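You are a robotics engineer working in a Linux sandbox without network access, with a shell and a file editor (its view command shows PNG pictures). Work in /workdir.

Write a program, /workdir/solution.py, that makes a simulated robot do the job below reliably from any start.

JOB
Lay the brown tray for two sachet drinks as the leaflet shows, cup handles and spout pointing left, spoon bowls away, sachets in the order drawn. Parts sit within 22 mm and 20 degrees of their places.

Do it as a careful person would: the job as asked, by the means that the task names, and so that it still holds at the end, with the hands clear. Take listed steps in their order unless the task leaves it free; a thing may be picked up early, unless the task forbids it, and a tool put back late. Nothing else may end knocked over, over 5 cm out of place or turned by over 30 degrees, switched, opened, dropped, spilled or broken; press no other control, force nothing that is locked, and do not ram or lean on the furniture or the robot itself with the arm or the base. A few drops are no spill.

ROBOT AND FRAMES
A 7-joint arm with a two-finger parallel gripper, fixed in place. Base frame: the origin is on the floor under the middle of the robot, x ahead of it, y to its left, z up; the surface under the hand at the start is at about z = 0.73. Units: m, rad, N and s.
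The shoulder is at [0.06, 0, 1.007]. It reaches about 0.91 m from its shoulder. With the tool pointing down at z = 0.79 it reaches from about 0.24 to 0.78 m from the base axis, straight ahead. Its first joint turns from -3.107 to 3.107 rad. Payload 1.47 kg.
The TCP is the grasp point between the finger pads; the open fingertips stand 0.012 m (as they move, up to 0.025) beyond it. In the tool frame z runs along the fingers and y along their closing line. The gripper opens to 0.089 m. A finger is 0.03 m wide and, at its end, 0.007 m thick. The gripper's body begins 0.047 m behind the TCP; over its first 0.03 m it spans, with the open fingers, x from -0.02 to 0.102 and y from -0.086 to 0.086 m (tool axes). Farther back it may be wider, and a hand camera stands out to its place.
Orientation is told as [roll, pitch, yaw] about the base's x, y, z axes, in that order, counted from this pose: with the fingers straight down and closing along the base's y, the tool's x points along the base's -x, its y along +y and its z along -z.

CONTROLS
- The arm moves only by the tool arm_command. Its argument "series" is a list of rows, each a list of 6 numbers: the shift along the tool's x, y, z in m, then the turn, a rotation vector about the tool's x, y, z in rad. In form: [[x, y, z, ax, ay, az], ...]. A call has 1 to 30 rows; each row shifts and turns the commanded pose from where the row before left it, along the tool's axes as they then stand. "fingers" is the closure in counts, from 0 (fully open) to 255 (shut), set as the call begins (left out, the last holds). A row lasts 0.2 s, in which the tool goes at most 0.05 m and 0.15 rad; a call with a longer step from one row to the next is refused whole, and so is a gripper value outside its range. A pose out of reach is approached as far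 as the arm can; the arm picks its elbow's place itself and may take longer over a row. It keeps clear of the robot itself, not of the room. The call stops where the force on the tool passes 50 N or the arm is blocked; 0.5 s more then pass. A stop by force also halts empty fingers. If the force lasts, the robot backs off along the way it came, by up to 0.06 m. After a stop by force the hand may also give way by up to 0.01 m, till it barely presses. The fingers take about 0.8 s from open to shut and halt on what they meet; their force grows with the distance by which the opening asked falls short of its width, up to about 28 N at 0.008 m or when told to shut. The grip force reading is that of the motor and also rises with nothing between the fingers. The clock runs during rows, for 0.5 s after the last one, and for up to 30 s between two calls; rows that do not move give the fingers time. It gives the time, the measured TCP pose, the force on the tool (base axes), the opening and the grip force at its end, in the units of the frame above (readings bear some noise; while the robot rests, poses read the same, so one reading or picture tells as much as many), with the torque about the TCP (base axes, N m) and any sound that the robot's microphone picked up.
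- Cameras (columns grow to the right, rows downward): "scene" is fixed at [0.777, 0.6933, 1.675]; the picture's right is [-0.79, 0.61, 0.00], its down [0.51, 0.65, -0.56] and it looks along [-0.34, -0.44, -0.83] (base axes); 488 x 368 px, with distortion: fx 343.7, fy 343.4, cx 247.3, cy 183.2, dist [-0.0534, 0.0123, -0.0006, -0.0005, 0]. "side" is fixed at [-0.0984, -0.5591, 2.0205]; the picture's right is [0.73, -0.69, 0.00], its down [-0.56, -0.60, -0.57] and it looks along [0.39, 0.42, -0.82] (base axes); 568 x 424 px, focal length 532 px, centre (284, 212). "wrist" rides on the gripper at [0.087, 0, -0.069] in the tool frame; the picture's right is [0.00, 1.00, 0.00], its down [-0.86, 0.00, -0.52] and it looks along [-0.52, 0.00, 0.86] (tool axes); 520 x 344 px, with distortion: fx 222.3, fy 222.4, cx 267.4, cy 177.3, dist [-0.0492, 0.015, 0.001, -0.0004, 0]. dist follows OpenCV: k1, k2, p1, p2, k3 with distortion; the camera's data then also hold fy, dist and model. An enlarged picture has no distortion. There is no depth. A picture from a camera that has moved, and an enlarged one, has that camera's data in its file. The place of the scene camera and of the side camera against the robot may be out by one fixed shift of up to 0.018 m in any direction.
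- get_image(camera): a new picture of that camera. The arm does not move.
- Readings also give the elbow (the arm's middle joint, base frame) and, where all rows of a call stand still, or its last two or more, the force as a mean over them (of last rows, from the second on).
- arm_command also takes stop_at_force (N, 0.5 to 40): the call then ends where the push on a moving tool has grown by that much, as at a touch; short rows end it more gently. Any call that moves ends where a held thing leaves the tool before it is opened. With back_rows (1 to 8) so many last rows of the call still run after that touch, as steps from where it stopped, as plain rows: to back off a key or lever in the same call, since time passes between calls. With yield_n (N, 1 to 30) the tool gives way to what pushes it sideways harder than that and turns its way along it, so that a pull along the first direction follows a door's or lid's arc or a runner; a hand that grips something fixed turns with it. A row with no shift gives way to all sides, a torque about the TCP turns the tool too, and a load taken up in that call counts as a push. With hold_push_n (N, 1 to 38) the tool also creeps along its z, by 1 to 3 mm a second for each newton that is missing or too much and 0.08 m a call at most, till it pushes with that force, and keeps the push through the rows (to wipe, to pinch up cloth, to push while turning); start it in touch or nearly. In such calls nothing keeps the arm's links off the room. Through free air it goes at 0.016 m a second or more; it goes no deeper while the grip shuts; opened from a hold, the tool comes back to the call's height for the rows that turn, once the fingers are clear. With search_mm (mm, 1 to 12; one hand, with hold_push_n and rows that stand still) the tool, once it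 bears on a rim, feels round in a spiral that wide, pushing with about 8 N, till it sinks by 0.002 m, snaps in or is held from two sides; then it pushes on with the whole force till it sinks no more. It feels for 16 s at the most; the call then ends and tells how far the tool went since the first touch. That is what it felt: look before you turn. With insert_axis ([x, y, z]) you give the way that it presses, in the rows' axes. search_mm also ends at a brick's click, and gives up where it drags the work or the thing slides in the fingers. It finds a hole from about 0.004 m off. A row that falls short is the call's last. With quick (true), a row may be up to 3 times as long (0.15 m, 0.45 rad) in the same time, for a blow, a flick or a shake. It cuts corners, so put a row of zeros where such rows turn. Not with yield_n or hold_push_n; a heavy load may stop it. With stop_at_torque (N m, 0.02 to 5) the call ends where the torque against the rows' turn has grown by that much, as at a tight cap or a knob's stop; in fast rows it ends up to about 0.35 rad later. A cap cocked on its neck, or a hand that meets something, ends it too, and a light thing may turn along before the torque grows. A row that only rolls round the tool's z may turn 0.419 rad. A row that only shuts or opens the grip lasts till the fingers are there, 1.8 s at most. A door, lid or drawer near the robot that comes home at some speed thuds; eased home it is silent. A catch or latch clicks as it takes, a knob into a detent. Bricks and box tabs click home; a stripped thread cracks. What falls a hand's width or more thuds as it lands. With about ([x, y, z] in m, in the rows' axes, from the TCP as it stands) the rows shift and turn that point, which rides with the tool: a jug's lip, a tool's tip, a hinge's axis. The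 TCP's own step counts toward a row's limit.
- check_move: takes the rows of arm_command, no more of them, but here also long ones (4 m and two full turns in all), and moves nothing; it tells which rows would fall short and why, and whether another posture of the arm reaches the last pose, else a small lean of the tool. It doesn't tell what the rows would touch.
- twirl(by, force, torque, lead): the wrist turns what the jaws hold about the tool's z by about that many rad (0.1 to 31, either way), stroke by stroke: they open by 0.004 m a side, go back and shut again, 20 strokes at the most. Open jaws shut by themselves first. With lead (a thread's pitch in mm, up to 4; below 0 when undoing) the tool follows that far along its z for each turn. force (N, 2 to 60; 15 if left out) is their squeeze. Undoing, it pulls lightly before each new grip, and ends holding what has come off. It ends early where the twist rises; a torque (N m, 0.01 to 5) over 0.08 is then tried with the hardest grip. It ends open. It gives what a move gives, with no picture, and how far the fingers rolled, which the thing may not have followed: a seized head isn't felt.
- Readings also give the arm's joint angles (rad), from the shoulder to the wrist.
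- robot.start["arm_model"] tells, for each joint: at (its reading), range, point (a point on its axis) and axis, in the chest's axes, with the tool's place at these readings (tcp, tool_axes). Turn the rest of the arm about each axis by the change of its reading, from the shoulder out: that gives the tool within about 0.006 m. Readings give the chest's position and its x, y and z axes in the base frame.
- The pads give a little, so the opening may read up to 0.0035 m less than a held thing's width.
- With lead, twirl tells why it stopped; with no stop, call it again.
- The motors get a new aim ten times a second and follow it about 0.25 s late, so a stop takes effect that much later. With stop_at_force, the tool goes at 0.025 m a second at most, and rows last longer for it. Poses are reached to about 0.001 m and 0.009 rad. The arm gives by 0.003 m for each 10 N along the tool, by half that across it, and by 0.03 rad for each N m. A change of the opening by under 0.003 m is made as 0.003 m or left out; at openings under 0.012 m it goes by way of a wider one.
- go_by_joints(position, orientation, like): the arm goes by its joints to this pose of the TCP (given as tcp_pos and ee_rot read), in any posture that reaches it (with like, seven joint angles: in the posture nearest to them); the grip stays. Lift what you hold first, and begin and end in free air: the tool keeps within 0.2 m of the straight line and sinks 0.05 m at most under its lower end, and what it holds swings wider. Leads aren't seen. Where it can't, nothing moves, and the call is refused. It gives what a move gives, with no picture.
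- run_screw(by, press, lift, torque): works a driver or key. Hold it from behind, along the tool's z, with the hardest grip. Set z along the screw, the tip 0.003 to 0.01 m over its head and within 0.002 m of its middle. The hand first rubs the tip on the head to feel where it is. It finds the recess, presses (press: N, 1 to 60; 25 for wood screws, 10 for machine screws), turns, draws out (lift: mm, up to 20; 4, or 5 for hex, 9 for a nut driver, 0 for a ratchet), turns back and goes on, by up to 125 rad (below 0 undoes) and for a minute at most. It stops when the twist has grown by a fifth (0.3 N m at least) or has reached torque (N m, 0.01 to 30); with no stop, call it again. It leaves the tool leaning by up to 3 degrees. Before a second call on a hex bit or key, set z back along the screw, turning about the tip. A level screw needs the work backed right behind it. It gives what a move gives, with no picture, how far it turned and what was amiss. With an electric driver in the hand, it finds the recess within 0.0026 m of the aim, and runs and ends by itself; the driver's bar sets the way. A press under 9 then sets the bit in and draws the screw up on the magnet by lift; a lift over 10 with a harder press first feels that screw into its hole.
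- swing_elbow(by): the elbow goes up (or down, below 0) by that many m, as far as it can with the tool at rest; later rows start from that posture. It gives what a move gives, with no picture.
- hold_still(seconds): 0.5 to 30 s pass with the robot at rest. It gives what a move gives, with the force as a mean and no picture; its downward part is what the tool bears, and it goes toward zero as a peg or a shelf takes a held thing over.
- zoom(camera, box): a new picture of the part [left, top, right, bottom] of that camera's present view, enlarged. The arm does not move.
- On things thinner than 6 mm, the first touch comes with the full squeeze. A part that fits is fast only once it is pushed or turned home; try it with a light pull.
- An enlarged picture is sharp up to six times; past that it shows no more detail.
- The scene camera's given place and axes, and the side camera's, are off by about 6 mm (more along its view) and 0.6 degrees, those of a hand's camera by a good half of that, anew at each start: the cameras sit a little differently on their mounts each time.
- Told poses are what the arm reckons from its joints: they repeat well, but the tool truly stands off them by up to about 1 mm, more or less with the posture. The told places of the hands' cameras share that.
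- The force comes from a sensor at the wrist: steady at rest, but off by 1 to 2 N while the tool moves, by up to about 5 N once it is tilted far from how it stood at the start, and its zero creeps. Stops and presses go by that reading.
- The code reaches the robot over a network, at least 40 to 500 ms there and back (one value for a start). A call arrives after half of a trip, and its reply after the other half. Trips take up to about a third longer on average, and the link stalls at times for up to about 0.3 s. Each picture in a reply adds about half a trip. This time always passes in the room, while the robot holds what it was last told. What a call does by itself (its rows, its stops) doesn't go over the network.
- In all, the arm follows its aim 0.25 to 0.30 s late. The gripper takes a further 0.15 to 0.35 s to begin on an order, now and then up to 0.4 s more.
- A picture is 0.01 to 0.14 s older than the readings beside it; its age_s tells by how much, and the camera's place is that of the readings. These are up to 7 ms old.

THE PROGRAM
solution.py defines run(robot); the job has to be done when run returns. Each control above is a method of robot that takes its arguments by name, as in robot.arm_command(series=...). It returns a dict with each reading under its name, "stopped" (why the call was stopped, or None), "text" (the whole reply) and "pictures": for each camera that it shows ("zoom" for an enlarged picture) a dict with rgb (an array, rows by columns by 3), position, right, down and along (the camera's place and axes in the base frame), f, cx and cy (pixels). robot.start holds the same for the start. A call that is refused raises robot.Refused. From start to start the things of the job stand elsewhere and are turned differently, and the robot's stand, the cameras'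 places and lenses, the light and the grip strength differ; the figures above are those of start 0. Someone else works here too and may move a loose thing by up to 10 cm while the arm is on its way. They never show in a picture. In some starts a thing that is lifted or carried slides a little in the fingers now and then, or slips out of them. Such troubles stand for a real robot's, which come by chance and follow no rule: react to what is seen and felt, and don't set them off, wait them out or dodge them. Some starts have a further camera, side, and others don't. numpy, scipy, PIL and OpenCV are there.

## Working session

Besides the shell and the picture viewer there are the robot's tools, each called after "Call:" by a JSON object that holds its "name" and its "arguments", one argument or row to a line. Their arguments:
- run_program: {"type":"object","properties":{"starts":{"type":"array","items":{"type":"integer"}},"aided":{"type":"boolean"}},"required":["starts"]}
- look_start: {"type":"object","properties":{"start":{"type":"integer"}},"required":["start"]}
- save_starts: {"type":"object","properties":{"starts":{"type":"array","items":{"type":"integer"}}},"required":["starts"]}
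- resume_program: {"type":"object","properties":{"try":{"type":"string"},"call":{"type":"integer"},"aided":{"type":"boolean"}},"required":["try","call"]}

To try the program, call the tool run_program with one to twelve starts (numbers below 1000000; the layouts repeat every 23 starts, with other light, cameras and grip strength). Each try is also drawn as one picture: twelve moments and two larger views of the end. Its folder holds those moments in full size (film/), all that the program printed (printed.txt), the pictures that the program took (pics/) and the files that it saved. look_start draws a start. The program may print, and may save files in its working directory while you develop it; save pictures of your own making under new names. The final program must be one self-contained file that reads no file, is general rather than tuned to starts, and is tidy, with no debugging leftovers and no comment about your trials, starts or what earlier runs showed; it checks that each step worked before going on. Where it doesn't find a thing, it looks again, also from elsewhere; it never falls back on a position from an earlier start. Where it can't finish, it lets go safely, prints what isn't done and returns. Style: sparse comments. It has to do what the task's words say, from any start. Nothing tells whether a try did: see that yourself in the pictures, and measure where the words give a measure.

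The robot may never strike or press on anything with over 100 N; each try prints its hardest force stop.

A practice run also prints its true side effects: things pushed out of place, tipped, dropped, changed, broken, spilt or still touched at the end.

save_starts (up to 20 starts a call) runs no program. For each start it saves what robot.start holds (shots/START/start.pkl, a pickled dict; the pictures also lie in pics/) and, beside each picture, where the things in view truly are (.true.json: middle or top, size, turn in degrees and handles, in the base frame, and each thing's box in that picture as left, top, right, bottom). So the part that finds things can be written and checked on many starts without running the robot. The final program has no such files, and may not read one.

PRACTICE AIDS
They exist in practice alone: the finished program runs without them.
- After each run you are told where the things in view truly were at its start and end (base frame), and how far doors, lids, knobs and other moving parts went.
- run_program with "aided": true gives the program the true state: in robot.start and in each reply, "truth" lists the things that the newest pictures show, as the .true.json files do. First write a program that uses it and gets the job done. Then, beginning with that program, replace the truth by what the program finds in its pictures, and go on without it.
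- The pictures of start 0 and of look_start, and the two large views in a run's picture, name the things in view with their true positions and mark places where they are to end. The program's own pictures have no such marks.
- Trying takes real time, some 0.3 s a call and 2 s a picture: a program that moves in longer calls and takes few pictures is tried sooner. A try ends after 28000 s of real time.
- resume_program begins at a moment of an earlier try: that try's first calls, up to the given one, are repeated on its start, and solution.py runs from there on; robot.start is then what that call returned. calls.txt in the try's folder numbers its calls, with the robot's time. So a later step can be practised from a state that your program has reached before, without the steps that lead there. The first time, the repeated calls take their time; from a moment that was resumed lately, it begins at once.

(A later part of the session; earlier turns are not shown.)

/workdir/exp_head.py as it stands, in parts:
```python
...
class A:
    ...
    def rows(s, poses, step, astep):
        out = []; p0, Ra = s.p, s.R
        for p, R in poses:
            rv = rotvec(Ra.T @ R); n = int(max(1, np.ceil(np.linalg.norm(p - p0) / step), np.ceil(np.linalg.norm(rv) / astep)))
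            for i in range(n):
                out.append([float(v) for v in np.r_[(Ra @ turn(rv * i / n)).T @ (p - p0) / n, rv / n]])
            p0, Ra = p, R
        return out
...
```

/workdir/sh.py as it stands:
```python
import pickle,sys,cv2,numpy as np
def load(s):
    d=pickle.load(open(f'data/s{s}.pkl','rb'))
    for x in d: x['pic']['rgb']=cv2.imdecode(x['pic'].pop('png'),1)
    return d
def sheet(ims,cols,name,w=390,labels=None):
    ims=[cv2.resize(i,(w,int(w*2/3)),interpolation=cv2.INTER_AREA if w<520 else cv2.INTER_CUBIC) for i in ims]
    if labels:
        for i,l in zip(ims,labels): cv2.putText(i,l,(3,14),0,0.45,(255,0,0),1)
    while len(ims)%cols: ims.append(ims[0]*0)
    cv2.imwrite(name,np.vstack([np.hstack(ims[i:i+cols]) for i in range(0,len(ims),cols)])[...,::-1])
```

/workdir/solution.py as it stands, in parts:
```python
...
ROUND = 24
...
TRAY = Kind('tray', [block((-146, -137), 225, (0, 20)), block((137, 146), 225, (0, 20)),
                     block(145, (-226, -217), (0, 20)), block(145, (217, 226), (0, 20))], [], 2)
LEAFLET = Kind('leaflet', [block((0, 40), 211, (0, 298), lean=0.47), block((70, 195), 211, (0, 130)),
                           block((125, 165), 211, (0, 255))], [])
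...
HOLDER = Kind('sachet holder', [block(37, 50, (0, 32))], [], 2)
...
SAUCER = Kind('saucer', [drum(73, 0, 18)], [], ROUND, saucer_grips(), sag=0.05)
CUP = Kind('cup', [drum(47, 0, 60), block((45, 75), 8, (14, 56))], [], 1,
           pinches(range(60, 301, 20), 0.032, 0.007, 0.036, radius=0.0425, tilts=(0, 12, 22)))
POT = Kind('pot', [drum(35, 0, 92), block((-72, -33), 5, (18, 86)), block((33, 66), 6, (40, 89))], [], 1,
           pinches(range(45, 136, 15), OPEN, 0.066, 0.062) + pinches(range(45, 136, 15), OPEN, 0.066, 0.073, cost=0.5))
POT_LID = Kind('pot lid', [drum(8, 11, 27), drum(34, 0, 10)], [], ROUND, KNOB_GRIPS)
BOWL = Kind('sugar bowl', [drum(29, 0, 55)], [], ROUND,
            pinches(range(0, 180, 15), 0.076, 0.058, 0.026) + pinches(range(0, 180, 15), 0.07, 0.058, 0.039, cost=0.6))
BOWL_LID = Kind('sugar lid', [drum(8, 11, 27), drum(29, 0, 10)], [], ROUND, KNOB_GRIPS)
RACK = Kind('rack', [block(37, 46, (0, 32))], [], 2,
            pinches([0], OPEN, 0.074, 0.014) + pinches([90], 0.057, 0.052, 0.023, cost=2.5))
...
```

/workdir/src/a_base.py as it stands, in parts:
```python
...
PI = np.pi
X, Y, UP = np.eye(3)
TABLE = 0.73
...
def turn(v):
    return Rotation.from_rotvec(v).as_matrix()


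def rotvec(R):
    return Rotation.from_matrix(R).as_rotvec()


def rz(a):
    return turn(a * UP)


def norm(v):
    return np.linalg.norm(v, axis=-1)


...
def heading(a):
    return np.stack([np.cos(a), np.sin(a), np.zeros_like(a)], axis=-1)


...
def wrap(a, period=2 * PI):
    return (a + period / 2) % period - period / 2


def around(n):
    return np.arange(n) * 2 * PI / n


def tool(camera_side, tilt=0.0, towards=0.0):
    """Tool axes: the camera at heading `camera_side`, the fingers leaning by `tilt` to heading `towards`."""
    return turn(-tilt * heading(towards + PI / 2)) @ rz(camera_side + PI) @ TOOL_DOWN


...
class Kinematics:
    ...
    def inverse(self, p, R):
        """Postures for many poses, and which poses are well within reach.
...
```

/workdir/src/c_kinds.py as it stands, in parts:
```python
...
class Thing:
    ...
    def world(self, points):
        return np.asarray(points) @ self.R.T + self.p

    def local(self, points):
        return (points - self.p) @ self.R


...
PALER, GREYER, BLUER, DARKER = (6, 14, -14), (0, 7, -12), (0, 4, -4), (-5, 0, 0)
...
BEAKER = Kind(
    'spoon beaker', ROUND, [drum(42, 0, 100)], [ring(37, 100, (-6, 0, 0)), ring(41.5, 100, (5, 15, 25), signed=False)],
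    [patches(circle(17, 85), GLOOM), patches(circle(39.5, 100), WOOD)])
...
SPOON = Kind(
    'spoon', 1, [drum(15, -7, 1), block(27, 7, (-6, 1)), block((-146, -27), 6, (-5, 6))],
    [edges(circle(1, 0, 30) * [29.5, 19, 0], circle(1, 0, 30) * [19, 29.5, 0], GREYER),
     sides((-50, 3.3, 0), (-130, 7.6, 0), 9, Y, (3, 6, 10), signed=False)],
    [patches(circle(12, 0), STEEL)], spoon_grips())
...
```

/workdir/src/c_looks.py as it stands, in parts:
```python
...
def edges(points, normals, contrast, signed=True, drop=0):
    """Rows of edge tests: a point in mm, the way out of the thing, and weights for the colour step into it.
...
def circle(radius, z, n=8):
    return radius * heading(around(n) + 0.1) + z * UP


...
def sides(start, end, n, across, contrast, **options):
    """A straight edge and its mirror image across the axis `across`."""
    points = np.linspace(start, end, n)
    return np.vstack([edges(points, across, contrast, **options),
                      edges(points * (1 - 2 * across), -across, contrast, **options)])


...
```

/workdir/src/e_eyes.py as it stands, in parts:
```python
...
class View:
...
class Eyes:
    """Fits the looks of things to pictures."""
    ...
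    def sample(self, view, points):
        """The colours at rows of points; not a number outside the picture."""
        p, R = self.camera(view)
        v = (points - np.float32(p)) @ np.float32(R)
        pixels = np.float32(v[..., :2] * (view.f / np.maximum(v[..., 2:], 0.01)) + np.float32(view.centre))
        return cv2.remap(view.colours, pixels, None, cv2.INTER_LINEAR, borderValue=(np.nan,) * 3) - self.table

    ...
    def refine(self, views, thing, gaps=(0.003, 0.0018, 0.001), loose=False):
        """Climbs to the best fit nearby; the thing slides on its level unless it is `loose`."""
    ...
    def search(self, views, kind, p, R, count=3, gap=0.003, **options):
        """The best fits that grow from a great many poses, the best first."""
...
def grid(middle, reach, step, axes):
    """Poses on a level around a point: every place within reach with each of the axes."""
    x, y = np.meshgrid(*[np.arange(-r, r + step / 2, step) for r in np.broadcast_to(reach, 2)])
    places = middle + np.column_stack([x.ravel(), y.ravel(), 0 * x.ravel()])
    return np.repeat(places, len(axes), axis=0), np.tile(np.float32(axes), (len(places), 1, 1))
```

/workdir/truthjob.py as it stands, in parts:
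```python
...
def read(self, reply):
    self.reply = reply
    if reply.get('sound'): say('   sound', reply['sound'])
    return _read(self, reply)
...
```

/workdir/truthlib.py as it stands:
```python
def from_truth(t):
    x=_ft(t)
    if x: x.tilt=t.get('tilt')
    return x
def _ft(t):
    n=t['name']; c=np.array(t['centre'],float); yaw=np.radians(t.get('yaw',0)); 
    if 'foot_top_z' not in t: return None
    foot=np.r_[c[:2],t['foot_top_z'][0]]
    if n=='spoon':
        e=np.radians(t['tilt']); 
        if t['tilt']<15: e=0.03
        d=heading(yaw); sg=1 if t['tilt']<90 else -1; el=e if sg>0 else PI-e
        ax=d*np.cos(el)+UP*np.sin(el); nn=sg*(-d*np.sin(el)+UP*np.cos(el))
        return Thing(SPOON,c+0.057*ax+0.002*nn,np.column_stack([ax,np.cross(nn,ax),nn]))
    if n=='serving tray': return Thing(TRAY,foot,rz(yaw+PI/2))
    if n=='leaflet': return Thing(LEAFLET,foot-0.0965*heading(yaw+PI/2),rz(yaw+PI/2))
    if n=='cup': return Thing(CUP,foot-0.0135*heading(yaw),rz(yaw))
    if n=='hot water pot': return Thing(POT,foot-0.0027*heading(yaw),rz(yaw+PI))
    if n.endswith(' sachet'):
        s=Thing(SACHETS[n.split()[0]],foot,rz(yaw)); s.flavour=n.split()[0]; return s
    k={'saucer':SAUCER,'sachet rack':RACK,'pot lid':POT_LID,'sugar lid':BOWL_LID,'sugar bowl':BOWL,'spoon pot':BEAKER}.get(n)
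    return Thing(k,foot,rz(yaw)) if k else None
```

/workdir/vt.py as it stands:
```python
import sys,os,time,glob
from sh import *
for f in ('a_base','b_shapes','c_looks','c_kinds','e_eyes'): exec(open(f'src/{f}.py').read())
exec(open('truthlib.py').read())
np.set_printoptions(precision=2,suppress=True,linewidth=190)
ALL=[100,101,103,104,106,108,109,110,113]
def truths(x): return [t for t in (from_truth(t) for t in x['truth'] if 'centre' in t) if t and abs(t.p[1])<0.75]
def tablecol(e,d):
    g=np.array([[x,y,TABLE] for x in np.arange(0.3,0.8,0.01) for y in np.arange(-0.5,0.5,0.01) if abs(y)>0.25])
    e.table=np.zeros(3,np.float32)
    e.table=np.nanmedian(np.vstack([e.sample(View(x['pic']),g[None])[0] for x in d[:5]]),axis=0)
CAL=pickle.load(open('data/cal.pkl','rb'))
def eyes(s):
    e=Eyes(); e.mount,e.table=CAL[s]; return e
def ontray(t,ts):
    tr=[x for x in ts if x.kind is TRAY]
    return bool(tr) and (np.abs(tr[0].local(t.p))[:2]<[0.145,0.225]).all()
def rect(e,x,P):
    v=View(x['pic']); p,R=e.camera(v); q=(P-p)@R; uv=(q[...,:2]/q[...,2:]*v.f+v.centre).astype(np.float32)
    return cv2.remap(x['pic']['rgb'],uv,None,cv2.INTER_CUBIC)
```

```bash
cd /workdir && python - <<'E'
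s=open('/workdir/src/c_kinds.py').read()
s=s.replace("""    [edges(circle(1, 0, 30) * [29.5, 19, 0], circle(1, 0, 30) * [19, 29.5, 0], GREYER),
     sides((-50, 3.3, 0), (-130, 7.6, 0), 9, Y, (3, 6, 10), signed=False)],""","""    [edges(circle(1, 0, 30) @ [[29.5, 0, -1.6], [0, 19, 0], [0, 0, 0]], circle(1, 0, 30) * [19, 29.5, 0], GREYER),
     sides((-34, 4, 3), (-43, 3.5, 5), 2, Y, (3, 6, 10), signed=False),
     sides((-52, 3.3, 6), (-130, 7.6, 0), 9, Y, (3, 6, 10), signed=False)],""")
open('/workdir/src/c_kinds.py','w').write(s)
E
cat > t1.py <<'E'
exec(open('vt.py').read())
for s in ALL:
    d=load(s); e=eyes(s)
    for i,x in enumerate(d):
        if x['tag']!='second': continue
        vs=[View(d[i-1]['pic']),View(x['pic'])]; ts=truths(x)+truths(d[i-1]); bk=[t for t in ts if t.kind is BEAKER]
        for t in truths(x):
            if t.kind is not SPOON or t.p[2]<0.8 or not bk: continue
            f=e.refine(vs,t,loose=True); f1=e.refine(vs[:1],t,loose=True)
            g=e.refine(vs,Thing(SPOON,f.p,f.R@turn(PI*X)),loose=True)
            loc=rz(-f.yaw)@(f.p-bk[0].p)*1e3
            print(s,'up' if t.R[2,2]>0 else 'dn','sc %.2f flip %.2f'%(f.score,g.score),'d',t.local(f.p)*1e3,'rot',np.degrees(rotvec(t.R.T@f.R)),'| rel',loc,'el %.0f'%np.degrees(np.arcsin(f.R[2,0])),'1v',(f1.p-f.p)*1e3)
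E
time python t1.py 2>&1 | grep -v Warn
```

```text
100 up sc 0.48 flip 0.48 d [-1.14 -1.38 -1.55] rot [-0.77 -4.63 -0.92] | rel [ 53.94   2.25 121.46] el 54 1v [-0.98 -0.39 -3.74]
100 dn sc 0.52 flip 0.51 d [ 3.29 -0.12  1.24] rot [-0.3  -1.83  0.55] | rel [ 52.71   0.51 128.41] el 56 1v [-0.64  0.52 -2.51]
100 dn sc 0.50 flip 0.50 d [ 4.29 -0.56  3.05] rot [ 7.37 -0.91  0.06] | rel [ 53.19   2.57 128.3 ] el 57 1v [ -3.41   1.16 -20.12]
101 up sc 0.51 flip 0.53 d [-0.71  1.44  1.34] rot [ 2.03 -4.39  0.6 ] | rel [ 51.44   3.51 123.67] el 53 1v [-0.78 -0.53 -9.51]
101 dn sc 0.50 flip 0.51 d [2.62 0.47 1.04] rot [ 1.7  -1.1  -0.91] | rel [ 51.34  -1.85 127.95] el 57 1v [ -0.77   2.5  -14.53]
101 dn sc 0.53 flip 0.52 d [2.78 0.22 1.2 ] rot [ 2.44 -3.14 -0.24] | rel [ 51.01   0.25 128.  ] el 55 1v [ -1.82   1.13 -19.5 ]
103 up sc 0.49 flip 0.51 d [ 2.03 -0.12  3.22] rot [-1.75 -7.73  0.3 ] | rel [ 52.     2.3  126.98] el 57 1v [-0.34 -0.58 -4.39]
103 dn sc 0.53 flip 0.53 d [ 3.04 -0.33  1.09] rot [ 1.43 -4.09  0.37] | rel [ 51.42   0.25 128.28] el 54 1v [ -0.33   1.89 -11.32]
103 dn sc 0.51 flip 0.51 d [ 5.33 -0.38  0.11] rot [ 9.73 -2.74 -0.75] | rel [ 51.7    1.56 130.74] el 55 1v [ -1.2    1.32 -10.57]
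104 up sc 0.49 flip 0.50 d [-2.41  0.64 -0.34] rot [-0.33 -4.72  0.04] | rel [ 52.34   3.59 121.29] el 54 1v [-0.64 -0.18 -5.89]
104 dn sc 0.50 flip 0.50 d [ 2.56 -0.62  0.82] rot [-0.34 -2.45  0.  ] | rel [ 50.97  -0.03 128.02] el 56 1v [-1.14  1.64 -6.64]
104 dn sc 0.49 flip 0.50 d [ 2.67 -1.78  1.06] rot [ 7.54 -2.25 -0.4 ] | rel [ 51.66   2.74 127.99] el 56 1v [ -2.43   1.17 -17.92]
106 up sc 0.54 flip 0.53 d [-2.    1.11  0.46] rot [-0.67 -3.23  0.25] | rel [ 52.13   3.05 122.12] el 52 1v [-0.56 -0.21 -4.69]
106 dn sc 0.55 flip 0.52 d [1.65 0.31 2.08] rot [ 0.54 -3.81 -0.19] | rel [ 51.56  -0.27 126.58] el 54 1v [-0.84  1.46 -7.7 ]
106 dn sc 0.54 flip 0.53 d [1.65 0.31 0.91] rot [ 1.01 -3.44  0.02] | rel [ 51.22   0.51 127.2 ] el 55 1v [ -1.84   1.39 -15.43]
108 up sc 0.53 flip 0.53 d [ 0.48 -0.24  0.55] rot [ 0.72 -3.32 -0.29] | rel [ 53.95   3.28 124.06] el 52 1v [-0.9  -0.09 -6.97]
108 dn sc 0.56 flip 0.55 d [ 2.4  -0.84  1.63] rot [-1.88 -2.98 -0.15] | rel [ 52.05   0.98 127.45] el 55 1v [-0.52  1.18 -4.44]
108 dn sc 0.54 flip 0.52 d [ 3.5  -1.47  1.05] rot [ 9.89 -3.16 -0.19] | rel [ 51.55   3.18 128.69] el 55 1v [ -1.41   2.33 -12.86]
109 up sc 0.47 flip 0.45 d [-2.63 -0.03 -0.19] rot [-1.41 -4.53  0.19] | rel [ 51.12   2.25 121.22] el 54 1v [-0.82 -0.49 -3.8 ]
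109 dn sc 0.47 flip 0.46 d [4.16 0.78 0.33] rot [-1.41 -1.45 -0.68] | rel [ 51.63  -1.87 129.63] el 57 1v [-1.82  1.11 -8.39]
109 dn sc 0.49 flip 0.48 d [4.22 0.33 0.51] rot [ 2.09 -2.54  0.03] | rel [ 51.68   0.33 129.59] el 55 1v [ -2.92   0.17 -21.7 ]
110 up sc 0.53 flip 0.54 d [-2.87  0.69  0.51] rot [-0.26 -5.82 -0.01] | rel [ 51.74   4.08 121.5 ] el 55 1v [-0.66 -0.11 -3.94]
110 dn sc 0.50 flip 0.53 d [ 2.96 -0.08  1.  ] rot [ 3.23 -1.05 -0.77] | rel [ 50.95  -1.15 128.27] el 57 1v [-1.49  1.41 -5.62]
110 dn sc 0.51 flip 0.51 d [3.18 0.09 0.63] rot [ 5.55 -2.7  -0.26] | rel [ 50.57   1.33 128.64] el 55 1v [ -3.27   0.88 -17.49]
113 up sc 0.52 flip 0.53 d [-2.46  0.78  1.22] rot [-1.38 -3.1   0.22] | rel [ 51.54   3.06 122.27] el 52 1v [-1.09 -0.61 -6.2 ]
113 dn sc 0.49 flip 0.48 d [2.74 0.42 1.02] rot [ 0.4  -2.64 -0.12] | rel [ 51.9   -1.16 128.06] el 55 1v [ -0.9    1.86 -10.96]
113 dn sc 0.50 flip 0.50 d [ 2.37 -0.    0.08] rot [ 4.31 -3.31 -0.36] | rel [ 51.02   0.14 128.24] el 55 1v [ -3.24   1.93 -20.71]
real	0m21.390s
user	0m21.099s
sys	0m0.237s
```

```bash
cd /workdir && cat > t1.py <<'E'
exec(open('vt.py').read())
ims={0:[],1:[]}; rows={0:[],1:[]}
for s in ALL:
    d=load(s); e=eyes(s); i=[i for i,x in enumerate(d) if x['tag']=='second'][0]
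    vs=[View(d[i-1]['pic']),View(d[i]['pic'])]
    for t in truths(d[i]):
        if t.kind is not SPOON: continue
        f=e.refine(vs,t,loose=True); up=int(t.R[2,2]>0)
        u,v=np.meshgrid(np.linspace(-24,24,80)/1e3,np.linspace(38,-45,130)/1e3)
        P=f.world(np.stack([v,u*(1 if up else -1),0*u],-1))
        ims[up].append(np.hstack([rect(e,d[i-1],P),rect(e,d[i],P)]))
        pts=np.array([[[x,y,0] for y in(-5,0,5)] for x in(-21,-11,0,11,21)])/1e3
        c=[e.sample(v,f.world(pts)).mean(1) for v in vs]
        rows[up].append('%d %s l %s b %s | l %s b %s'%(s,'up' if up else 'dn',c[0][:,0],c[0][:,1],c[1][:,0],c[1][:,1]))
print('\n'.join(rows[1]+rows[0]))
m=np.vstack([np.hstack(ims[1]),np.hstack(ims[0])]); cv2.imwrite('pics/t.png',np.clip(m*1.7,0,255).astype(np.uint8)[...,::-1])
E
python t1.py 2>&1 | grep -v Warn
```

```text
100 up l [-0.71 -0.77 -0.87 -1.05 -1.32] b [0.39 0.39 0.37 0.34 0.26] | l [-0.96 -0.94 -1.   -1.02 -1.18] b [0.36 0.37 0.36 0.34 0.31]
101 up l [-0.74 -0.79 -0.88 -1.1  -1.33] b [0.4  0.39 0.35 0.33 0.27] | l [-0.84 -0.88 -0.89 -1.   -1.14] b [0.35 0.38 0.35 0.35 0.31]
103 up l [-0.77 -0.82 -0.91 -1.11 -1.44] b [0.38 0.39 0.36 0.31 0.24] | l [-0.78 -0.78 -0.8  -0.86 -0.97] b [0.38 0.37 0.36 0.33 0.28]
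104 up l [-0.82 -0.87 -0.95 -1.13 -1.4 ] b [0.38 0.39 0.37 0.33 0.23] | l [-0.93 -0.91 -0.92 -1.   -1.09] b [0.35 0.35 0.35 0.34 0.31]
106 up l [-0.75 -0.81 -0.9  -1.1  -1.4 ] b [0.38 0.39 0.36 0.31 0.2 ] | l [-0.87 -0.85 -0.86 -0.99 -1.08] b [0.36 0.35 0.35 0.32 0.29]
108 up l [-0.66 -0.71 -0.81 -1.04 -1.38] b [0.4  0.38 0.36 0.33 0.26] | l [-0.8  -0.81 -0.82 -0.93 -1.1 ] b [0.38 0.37 0.36 0.35 0.31]
109 up l [-0.68 -0.73 -0.8  -0.97 -1.19] b [0.37 0.37 0.34 0.29 0.21] | l [-0.94 -0.95 -0.98 -1.03 -1.07] b [0.31 0.32 0.31 0.31 0.3 ]
110 up l [-0.72 -0.77 -0.83 -1.02 -1.27] b [0.38 0.37 0.37 0.32 0.26] | l [-0.79 -0.81 -0.85 -0.94 -1.07] b [0.32 0.36 0.34 0.32 0.33]
113 up l [-0.67 -0.73 -0.84 -1.04 -1.32] b [0.39 0.39 0.38 0.32 0.25] | l [-0.83 -0.86 -0.89 -0.98 -1.07] b [0.37 0.37 0.36 0.36 0.34]
100 dn l [-1.11 -0.86 -0.68 -0.59 -0.51] b [0.17 0.28 0.35 0.37 0.38] | l [-0.96 -0.77 -0.69 -0.69 -0.73] b [0.25 0.35 0.38 0.4  0.38]
101 dn l [-1.1  -0.92 -0.73 -0.6  -0.48] b [0.19 0.29 0.36 0.38 0.37] | l [-1.03 -0.81 -0.66 -0.66 -0.64] b [0.2  0.32 0.38 0.39 0.38]
103 dn l [-1.11 -0.85 -0.58 -0.4  -0.22] b [0.16 0.29 0.36 0.39 0.38] | l [-0.88 -0.62 -0.41 -0.2  -0.39] b [0.19 0.33 0.37 0.37 0.38]
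104 dn l [-1.15 -0.9  -0.7  -0.59 -0.48] b [0.16 0.28 0.35 0.37 0.38] | l [-0.94 -0.71 -0.6  -0.63 -0.71] b [0.23 0.33 0.37 0.39 0.39]
106 dn l [-1.09 -0.87 -0.67 -0.51 -0.36] b [0.17 0.26 0.34 0.37 0.37] | l [-1.02 -0.72 -0.59 -0.5  -0.59] b [0.2  0.32 0.37 0.38 0.38]
108 dn l [-1.03 -0.81 -0.58 -0.4  -0.21] b [0.2  0.26 0.36 0.36 0.38] | l [-0.98 -0.69 -0.5  -0.31 -0.48] b [0.26 0.34 0.37 0.37 0.38]
109 dn l [-1.05 -0.88 -0.69 -0.61 -0.57] b [0.13 0.24 0.31 0.35 0.36] | l [-1.01 -0.83 -0.72 -0.69 -0.69] b [0.23 0.3  0.35 0.36 0.35]
110 dn l [-1.07 -0.9  -0.74 -0.64 -0.54] b [0.17 0.28 0.35 0.38 0.37] | l [-0.91 -0.74 -0.65 -0.63 -0.64] b [0.25 0.33 0.36 0.38 0.37]
113 dn l [-1.02 -0.84 -0.69 -0.6  -0.47] b [0.18 0.27 0.35 0.38 0.38] | l [-0.96 -0.77 -0.65 -0.61 -0.69] b [0.23 0.34 0.37 0.39 0.4 ]
```

View /workdir/pics/t.png

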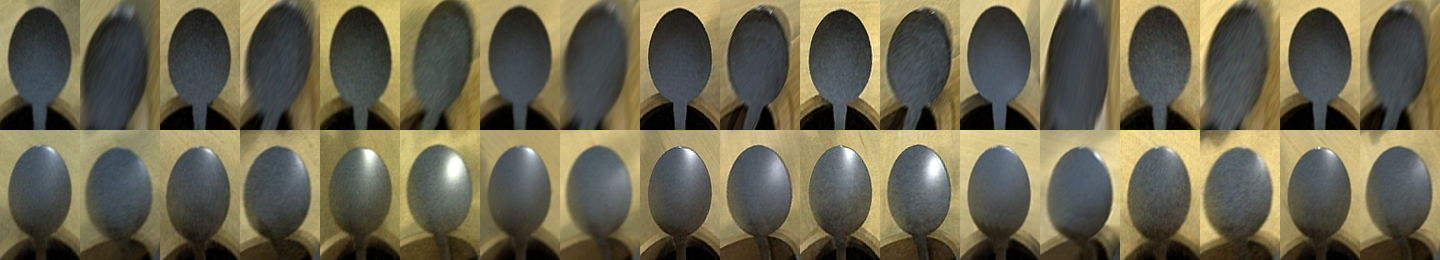

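```bash
cd /workdir && cat >> vt.py <<'E'
def loadg(s):
    d=pickle.load(open(f'data/g{s}.pkl','rb')); return d['shots']
def spins(n,span=2*PI): return turn(np.outer(np.arange(n)*span/n,UP))
def alltruth(d):
    out=[]
    for x in d[:14]:
        for t in truths(x):
            if not any(t.kind is u.kind and norm(t.p-u.p)<0.01 for u in out): out.append(t)
    m=np.mean([t.p for t in out if 'sachet' in t.kind.name],0); out.append(Thing(HOLDER,np.r_[m[:2],TABLE],rz(PI/2)))
    return out
E
cat > t1.py <<'E'
exec(open('vt.py').read())
import warnings; warnings.simplefilter('ignore')
for s in map(int,sys.argv[1:]):
    d=load(s) if s>=100 else loadg(s); e=Eyes(); tablecol(e,d); vs=[View(x['pic']) for x in d[:5]]; T=alltruth(d if s>=100 else d[:5]+d[-4:]+d[5:10]); out=[]; t0=time.time()
    for kind in (TRAY,LEAFLET,SAUCER,CUP,POT,POT_LID,BOWL,BOWL_LID,RACK,HOLDER,BEAKER):
        if kind is TRAY: f=e.search([vs[0],vs[1],vs[3]],kind,*grid(np.array([0.46,0,TABLE]),(0.14,0.2),0.008,turn(np.outer(np.arange(-0.3,0.31,0.04),UP))),gap=0.006,gaps=(0.005,0.003)); tray=f[0]
        elif kind is LEAFLET: f=e.search([vs[0],vs[1],vs[3]],kind,*grid(tray.p+[0.22,0,0],(0.08,0.16),0.008,turn(np.outer(np.arange(-0.4,0.41,0.04),UP))),gap=0.006,gaps=(0.005,0.003))
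        else:
            f=[]
            for v,y in zip(vs,(0,.28,.56,-.28,-.56)):
                f+=e.search([v],kind,*grid(np.array([0.55,y,TABLE]),(0.38,0.2 if abs(y)>.5 else 0.16),0.004,spins(12,PI) if kind.turns==2 else spins(1)),count=2,gap=0.0035,gaps=(0.003,0.002))
        tt=[t for t in T if t.kind is kind]; good=[]; 
        for t in tt:
            m=[x for x in f if norm(x.p-t.p)<0.02]
            if m: x=max(m,key=lambda x:x.score); good.append('%.2f(%.0f%s)'%(x.score,norm(x.p-t.p)*1e3,'' if kind.turns==ROUND else ',%.0f'%np.degrees(wrap(x.yaw-t.yaw,2*PI/kind.turns))))
            else: good.append('MISS')
        bad=[x for x in f if not any(norm(x.p-t.p)<0.03 for t in tt)]; b=max(bad,key=lambda x:x.score) if bad and tt else None
        near=min(T,key=lambda t:norm(t.p-b.p)) if b else None
        out.append('%s %s/%s'%(kind.name[:3]+kind.name[-3:],' '.join(good),'%.2f%s'%(b.score,'@'+near.kind.name[-4:] if norm(near.p-b.p)<0.05 else '') if b else '-'))
    print(s,'%.0fs'%(time.time()-t0),' | '.join(out),flush=True)
E
export OMP_NUM_THREADS=1 OPENBLAS_NUM_THREADS=1; (python t1.py 100 101 103 104 0 > o1.txt & python t1.py 106 108 109 110 113 > o2.txt; wait); cat o1.txt o2.txt
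```

```text
100 22s traray 0.69(5,0)/- | lealet 0.68(1,-0)/0.43 | saucer 0.62(3) 0.64(2)/0.21@cup | cupcup 0.76(4,0) 0.74(3,-0)/0.18@ucer | potpot 0.56(4,-1)/0.24@ lid | potlid 0.68(4)/0.35@pot | sugowl 0.29(1)/0.10@pot | suglid 0.57(2)/0.20@bowl | racack 0.68(2,0)/0.23@chet | sacder 0.52(2,-0)/0.29 | spoker 0.48(3)/0.28
101 18s traray 0.68(2,0)/- | lealet 0.71(8,-1)/- | saucer 0.77(6) 0.66(6)/0.18 | cupcup 0.77(3,1) 0.76(6,0)/0.19@ucer | potpot 0.59(5,-4)/0.23@ lid | potlid 0.65(6)/0.35@pot | sugowl 0.47(6)/0.08@pot | suglid 0.57(4)/0.25@bowl | racack 0.69(6,0)/0.46@rack | sacder 0.61(6,0)/0.15@aker | spoker 0.48(4)/0.27@lder
103 18s traray 0.66(7,1)/- | lealet 0.76(5,1)/0.28 | saucer 0.77(5) 0.70(4)/0.21 | cupcup 0.76(5,1) 0.75(4,-0)/0.16@ucer | potpot 0.56(4,0)/0.26@ lid | potlid 0.69(4)/0.37@pot | sugowl 0.35(4)/0.08@ lid | suglid 0.55(5)/0.23@bowl | racack 0.63(4,0)/0.44@rack | sacder 0.42(5,-0)/0.38 | spoker 0.52(4)/0.30
104 17s traray 0.69(5,0)/0.36@tray | lealet 0.72(3,-0)/- | saucer 0.66(3) 0.56(2)/0.18 | cupcup 0.74(2,0) 0.73(3,-0)/0.17 | potpot 0.56(2,-0)/0.25@ lid | potlid 0.66(2)/0.23 | sugowl 0.39(1)/0.08@pot | suglid 0.62(1)/0.27@bowl | racack 0.65(3,-0)/0.41@rack | sacder 0.49(3,0)/0.32 | spoker 0.54(2)/0.26@lder
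0 18s traray 0.67(2,-0)/0.38@tray | lealet /- | saucer 0.75(3) 0.68(5)/0.24 | cupcup 0.78(5,1) 0.77(5,-0)/0.19@ucer | potpot 0.62(3,-0)/0.26@ lid | potlid 0.66(2)/0.36@pot | sugowl 0.43(4)/0.11@ lid | suglid 0.60(3)/0.08@lder | racack 0.67(4,0)/0.45@rack | sacder 0.55(3,1)/0.30 | spoker 0.51(3)/0.28
106 20s traray 0.71(2,0)/- | lealet 0.70(4,-0)/- | saucer 0.75(2) 0.66(3)/0.19 | cupcup 0.79(2,1) 0.77(2,-1)/0.16@ucer | potpot 0.61(4,-0)/0.25@ lid | potlid 0.65(1)/0.31@pot | sugowl 0.46(1)/0.08@pot | suglid 0.59(1)/0.24@bowl | racack 0.78(3,-0)/0.44@rack | sacder 0.55(5,1)/0.30 | spoker 0.57(3)/0.28
108 18s traray 0.68(1,0)/0.38@tray | lealet 0.74(2,0)/- | saucer 0.79(5) 0.73(4)/0.25@cup | cupcup 0.78(5,1) 0.78(4,1)/0.19 | potpot 0.62(4,-0)/0.23 | potlid 0.72(5)/0.31@pot | sugowl 0.43(4)/0.10@pot | suglid 0.59(4)/0.22@bowl | racack 0.74(4,-0)/0.25 | sacder 0.63(5,0)/0.46 | spoker 0.55(5)/0.26@lder
109 17s traray 0.67(4,-0)/0.39@tray | lealet 0.71(2,1)/- | saucer 0.78(4) 0.58(3)/0.23 | cupcup 0.80(2,0) 0.76(4,-0)/0.18@ucer | potpot 0.54(1,-2)/0.24@ lid | potlid 0.64(4)/0.34@pot | sugowl 0.43(4)/0.12@ lid | suglid 0.60(4)/0.24@bowl | racack 0.72(3,0)/0.20 | sacder 0.52(5,0)/0.31 | spoker 0.51(2)/0.28
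110 18s traray 0.66(4,-0)/0.38@tray | lealet 0.76(2,0)/- | saucer 0.80(2) 0.77(3)/0.23 | cupcup 0.79(1,0) 0.75(2,1)/0.21 | potpot 0.50(2,0)/0.22@ lid | potlid 0.66(3)/0.28@pot | sugowl 0.42(0)/0.10@ lid | suglid 0.63(4)/0.21@bowl | racack 0.73(1,0)/0.35@rack | sacder 0.51(2,0)/0.32 | spoker 0.48(1)/0.31
113 18s traray 0.58(2,1)/- | lealet 0.43(5,0)/0.25 | saucer 0.76(7) 0.75(8)/0.22@cup | cupcup 0.77(6,0) 0.76(7,1)/0.17@ucer | potpot 0.58(8,-1)/0.25@ lid | potlid 0.71(6)/0.28@pot | sugowl 0.48(7)/0.09@pot | suglid 0.58(9)/0.23@bowl | racack 0.65(8,-0)/0.43@rack | sacder 0.54(12,1)/0.39 | spoker 0.53(6)/0.28
```

```bash
cd /workdir && cat > t1.py <<'E'
exec(open('vt.py').read())
import warnings; warnings.simplefilter('ignore')
NAME={'saucer':SAUCER,'cup':CUP,'pot':POT,'lid':None,'bowl':BOWL,'rack':RACK,'spoon':SPOON}
def kindof(step):
    if step=='pot lid': return POT_LID
    if step=='sugar lid': return BOWL_LID
    if 'sachet' in step: return SACHETS[step.split()[0]]
    return NAME[step.split()[-1]]
res={}
def add(k,*v): res.setdefault(k,[]).append(v)
for s in map(int,sys.argv[1:]):
    d=load(s); e=eyes(s)
    for i,x in enumerate(d):
        v=View(x['pic']); ts=truths(x)
        if x['tag']=='flavour':
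            for t in ts:
                if t.kind in SACHETS.values():
                    f=e.search([v],t.kind,*grid(t.p+[0.013,0.007,0],0.07,0.003,turn(np.outer(np.arange(-0.3,0.31,0.1)+PI/2,UP))),count=4)
                    bad=[g.score for g in f if norm(g.p-t.p)>0.01]
                    add((t.kind.name,'holder'),f[0].score,max(bad+[0]),*(t.local(f[0].p)[:2]*1e3),np.degrees(wrap(f[0].yaw-t.yaw,PI)))
        if x['tag']=='confirm':
            k=kindof(x['step']); tt=[t for t in ts if t.kind is k]
            if not tt: continue
            t=min(tt,key=lambda t:norm(t.p-x['p']))
            if norm(t.p-x['p'])>0.09: continue
            f=e.refine([v],t,gaps=(0.002,)); bad=[]
            for a in around(8):
                g=e.refine([v],Thing(k,t.p+0.02*heading(a),t.R),gaps=(0.002,))
                if norm(g.p-t.p-0.02*heading(a))<0.006: bad.append(g.score)
            add((k.name[-6:] if 'sachet' in k.name else k.name,'confirm'),f.score,max(bad+[0]),*((f.p-t.p)[:2]*1e3),0 if k.turns==ROUND else np.degrees(wrap(f.yaw-t.yaw,PI)))
        if x['tag']=='locate':
            P=v.p+v.R[:,2]*0.3; ts=[t for t in ts if t.kind.grips and t.kind not in SACHETS.values() and not(t.kind is SPOON and t.p[2]>0.8)]
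            t=min(ts,key=lambda t:norm(t.p+t.kind.top*UP-(0.04*t.R[:,0] if t.kind is SPOON else 0)-P)); k=t.kind
            if norm(t.p+k.top*UP-(0.04*t.R[:,0] if k is SPOON else 0)-P)>0.03: continue
            ax=spins(12,PI) if k.turns==2 else spins(60)@turn(-0.055*Y) if k is SPOON else spins(1)
            f=e.search([v],k,*grid(t.p+[0.013,0.007,0],0.1,0.004,ax),count=3,gap=0.0035)
            bad=[g.score for g in f if not any(norm(g.p-u.p)<0.01 for u in ts if u.kind is k)]; f=[g for g in f if norm(g.p-t.p)<0.01] or [Thing(k,t.p,t.R,-1)]
            add((k.name,'tray' if ontray(t,truths(x)) else 'table'),f[0].score,max(bad+[0]),*((f[0].p-t.p)[:2]*1e3),0 if k.turns==ROUND else np.degrees(wrap(f[0].yaw-t.yaw,2*PI/k.turns)))
for k in sorted(res):
    a=np.array(res[k]); print('%-14s %-7s n%2d'%(*k,len(a)),'score %.2f %.2f %.2f bad %.2f'%(a[:,0].min(),np.median(a[:,0]),a[:,0].max(),a[:,1].max()),'mean',a[:,2:].mean(0),'sd',a[:,2:].std(0),'max',np.abs(a[:,2:]).max(0))
E
export OMP_NUM_THREADS=1 OPENBLAS_NUM_THREADS=1; time python t1.py 100 101 103 104 106 108 109 110 113
```

```text
Traceback (most recent call last):
  File "/workdir/t1.py", line 14, in <module>
    v=View(x['pic']); ts=truths(x)
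                         ~~~~~~^^^
  File "<string>", line 7, in truths
  File "<string>", line 7, in <genexpr>
  File "<string>", line 2, in from_truth
  File "<string>", line 20, in _ft
KeyError: 'cherry'

real	0m2.211s
user	0m1.929s
sys	0m0.231s
```

```bash
cd /workdir && sed -i "s/    if n.endswith(' sachet'):/    if n.endswith(' sachet') and n.split()[0] in SACHETS:/" truthlib.py && export OMP_NUM_THREADS=1 OPENBLAS_NUM_THREADS=1; time python t1.py 100 101 103 104 106 108 109 110 113; cp t1.py ev_close.py
```

```text
berry sachet   holder  n 9 score 0.51 0.54 0.59 bad 0.20 mean [-0.06 -1.67  0.31] sd [0.32 0.9  0.69] max [0.7  2.9  1.28]
cup            confirm n18 score 0.40 0.47 0.59 bad 0.12 mean [-0.69  0.39  0.23] sd [1.25 0.76 1.89] max [3.02 1.92 4.88]
lemon sachet   holder  n 9 score 0.62 0.68 0.70 bad 0.17 mean [ 0.18 -2.16  0.28] sd [0.4  0.87 0.74] max [0.8  3.6  1.48]
orange sachet  holder  n 9 score 0.71 0.74 0.76 bad 0.19 mean [-0.04 -2.11 -0.68] sd [0.39 0.85 0.96] max [0.6  3.6  2.33]
pot            confirm n 9 score 0.34 0.44 0.47 bad 0.13 mean [-0.39  0.51 -0.99] sd [1.77 1.46 0.88] max [4.   3.   3.06]
pot lid        confirm n11 score 0.43 0.47 0.55 bad 0.14 mean [0.87 0.15 0.  ] sd [1.19 0.89 0.  ] max [2.4 2.  0. ]
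rack           confirm n 9 score 0.45 0.52 0.68 bad 0.28 mean [ 0.24 -0.2  -0.13] sd [1.19 0.88 0.76] max [2.   2.   1.71]
sachet         confirm n27 score 0.04 0.09 0.14 bad 0.20 mean [ 0.91  0.25 -0.11] sd [1.32 1.55 3.88] max [3.8  4.   7.63]
saucer         confirm n18 score 0.27 0.43 0.53 bad 0.27 mean [ 0.27 -1.06  0.  ] sd [1.26 1.52 0.  ] max [3.4 3.4 0. ]
spoon          confirm n18 score 0.03 0.26 0.49 bad 0.28 mean [-0.66  0.35  0.41] sd [5.45 6.21 6.3 ] max [10.32 12.38 11.48]
sugar bowl     confirm n 8 score 0.29 0.33 0.37 bad 0.09 mean [0.38 0.07 0.  ] sd [0.85 0.75 0.  ] max [2.  1.4 0. ]
sugar lid      confirm n 9 score 0.28 0.33 0.37 bad 0.12 mean [ 0.56 -0.49  0.  ] sd [1.18 0.98 0.  ] max [2.4 2.  0. ]
real	0m13.081s
user	0m12.819s
sys	0m0.336s
```

```bash
cd /workdir && sed -i "s/P=v.p+v.R\[:,2\]\*0.3;/P=v.p+v.R@unit(np.r_[(np.array([260,173])-v.centre)\/v.f,1])*0.3;/" ev_close.py && export OMP_NUM_THREADS=1 OPENBLAS_NUM_THREADS=1; time python ev_close.py 100 101 103 104 106 108 109 110 113 | grep -v "confirm\|holder"
```

```text
cup            table   n18 score 0.71 0.74 0.77 bad 0.14 mean [ 0.39 -0.2   0.01] sd [0.75 0.46 0.56] max [1.59 1.03 1.41]
cup            tray    n18 score 0.66 0.68 0.73 bad 0.25 mean [-0.19 -0.07 -0.23] sd [0.82 0.33 0.65] max [1.98 0.97 1.83]
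pot            table   n 9 score 0.53 0.60 0.62 bad 0.15 mean [ 0.12  0.64 -0.22] sd [0.99 0.65 0.71] max [2.08 1.6  1.54]
pot            tray    n 9 score 0.46 0.58 0.63 bad 0.22 mean [  0.24   1.18 -19.89] sd [  0.74   0.39 101.66] max [  1.39   1.7  180.  ]
pot lid        table   n10 score 0.68 0.70 0.73 bad 0.08 mean [ 0.24 -0.14  0.  ] sd [0.85 0.49 0.  ] max [1.5 1.3 0. ]
pot lid        tray    n 9 score 0.62 0.65 0.68 bad 0.11 mean [ 0.36 -0.17  0.  ] sd [0.87 0.39 0.  ] max [1.4 0.7 0. ]
rack           table   n 9 score 0.63 0.67 0.72 bad 0.42 mean [ 0.26 -0.24 -0.05] sd [0.66 0.3  0.35] max [1.1  0.8  0.89]
rack           tray    n 9 score 0.69 0.71 0.74 bad 0.47 mean [-0.   -0.63 -0.11] sd [0.87 0.23 0.52] max [1.8  1.   1.14]
saucer         table   n18 score 0.51 0.65 0.71 bad 0.11 mean [ 0.17 -0.58  0.  ] sd [0.65 0.53 0.  ] max [1.2 1.6 0. ]
saucer         tray    n18 score 0.64 0.68 0.75 bad 0.24 mean [ 0.08 -0.37  0.  ] sd [0.71 0.41 0.  ] max [1.5 1.1 0. ]
spoon          tray    n18 score 0.63 0.67 0.72 bad 0.00 mean [1.92 0.08 0.24] sd [0.72 0.5  0.61] max [3.02 0.81 1.68]
sugar bowl     table   n11 score 0.46 0.52 0.55 bad 0.10 mean [0.28 0.25 0.  ] sd [0.64 0.51 0.  ] max [2.  1.1 0. ]
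sugar bowl     tray    n 8 score 0.52 0.54 0.57 bad 0.07 mean [ 0.3  -0.15  0.  ] sd [0.6  0.53 0.  ] max [1. 1. 0.]
sugar lid      table   n12 score 0.57 0.60 0.61 bad 0.10 mean [0.62 0.36 0.  ] sd [0.61 0.35 0.  ] max [1.7 0.9 0. ]
sugar lid      tray    n 8 score 0.52 0.57 0.59 bad 0.14 mean [ 0.88 -0.15  0.  ] sd [0.97 0.47 0.  ] max [1.9 1.1 0. ]
real	0m40.730s
user	0m40.848s
sys	0m1.183s
```

```bash
cd /workdir && cat > t1.py <<'E'
exec(open('vt.py').read())
import warnings; warnings.simplefilter('ignore')
for s in ALL:
    d=load(s); e=eyes(s); vs=[View(x['pic']) for x in d[:5]]; t=[t for t in alltruth(d) if t.kind is LEAFLET][0]
    f=e.refine([vs[0],vs[1],vs[3]],t,gaps=(0.005,0.003,0.002)); v=View([x for x in d if x['tag']=='leaflet'][0]['pic'])
    sh=np.array(list(itertools.product(np.arange(-10,10.1,1),repeat=2)))
    uv=sh[:,None,None]+np.array([(143,117),(132.3,114),(121.7,111.3)])[:,None]+np.array([(0,0),(0,3),(0,-3),(1.5,0),(-1.5,0)])
    P=f.world(np.stack([uv[...,1]*np.sin(.47),uv[...,0],uv[...,1]*np.cos(.47)],-1)/1e3)
    c=e.sample(v,P.reshape(len(P),-1,3)).reshape(-1,3,5,3).mean(2)
    sc=c[:,0,2]*2-c[:,0,1]*0.3-c[:,1,1]-c[:,1,2]+c[:,2,1]; i=np.nanargmax(sc)
    print(s,t.local(f.p)*1e3,sh[i],c[i].ravel())
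exec(open('src/d_arm.py').read())
st=pickle.load(open('shots/16/start.pkl','rb')); k=Kinematics(st)
print('shoulder',k.shoulder)
for tilt in(0,22,42,52,62,72,82):
    r=np.arange(0.6,1.1,0.005); az=-0.68; P=k.shoulder*[1,1,0]+np.outer(r,heading(az))+0.775*UP
    q,ok=k.inverse(P,np.tile(tool(az,np.radians(tilt),az),(len(r),1,1))); q2,ok2=k.inverse(P+0.1*UP,np.tile(tool(az,np.radians(tilt),az),(len(r),1,1)))
    print(tilt,r[ok].max(),q[ok][-1],r[ok2].max())
print(st['arm_model']['range'])
E
python t1.py
```

```text
100 [ 0.76 -3.29  0.  ] [ 6. -2.] [-0.5  -0.13  0.27 -0.21 -0.38  0.03 -0.81  0.61  0.22]
101 [ 1.83 -1.41  0.  ] [ 2. -2.] [-0.46 -0.12  0.29 -0.18 -0.41  0.02 -0.82  0.65  0.22]
103 [2.24 0.44 0.  ] [ 1. -2.] [-0.52 -0.12  0.3  -0.24 -0.41  0.03 -0.84  0.62  0.22]
104 [ 0.87 -1.05  0.  ] [ 1. -3.] [-0.62 -0.13  0.29 -0.34 -0.4   0.02 -0.93  0.6   0.21]
106 [1.85 1.16 0.  ] [ 1. -3.] [-0.53 -0.14  0.29 -0.26 -0.4   0.03 -0.83  0.61  0.21]
108 [0.2  1.74 0.  ] [ 0. -4.] [-0.47 -0.1   0.27 -0.23 -0.41  0.02 -0.8   0.61  0.2 ]
109 [ 1.87 -2.15  0.  ] [ 2. -1.] [-0.52 -0.14  0.29 -0.24 -0.4   0.03 -0.82  0.6   0.21]
110 [ 1.35 -1.56  0.  ] [ 1. -3.] [-0.59 -0.16  0.3  -0.3  -0.42  0.03 -0.88  0.59  0.23]
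113 [ 2.53 -1.02  0.  ] [ 1. -3.] [-0.55 -0.12  0.28 -0.28 -0.38  0.01 -0.88  0.63  0.21]
shoulder [0.06 0.   1.01]
0 0.7200000000000001 [-0.68  1.24  0.    0.64 -0.    1.26  0.  ] 0.7100000000000001
22 0.8100000000000002 [-0.68  1.38 -0.    0.51 -0.    0.87  0.  ] 0.8050000000000002
42 0.8600000000000002 [-0.68  1.45 -0.    0.58 -0.    0.38  0.  ] 0.8650000000000002
52 0.7750000000000001 [-0.15  1.19 -0.68  1.28  2.11  0.25 -1.49] 0.8850000000000002
62 0.8000000000000002 [-0.48  1.16 -0.27  1.04  2.83  0.12 -2.57] 0.8200000000000002Traceback (most recent call last):
  File "/workdir/t1.py", line 18, in <module>
    print(tilt,r[ok].max(),q[ok][-1],r[ok2].max())
               ~~~~~~~~~^^
    return umr_maximum(a, axis, None, out, keepdims, initial, where)
ValueError: zero-size array to reduction operation maximum which has no identity
```

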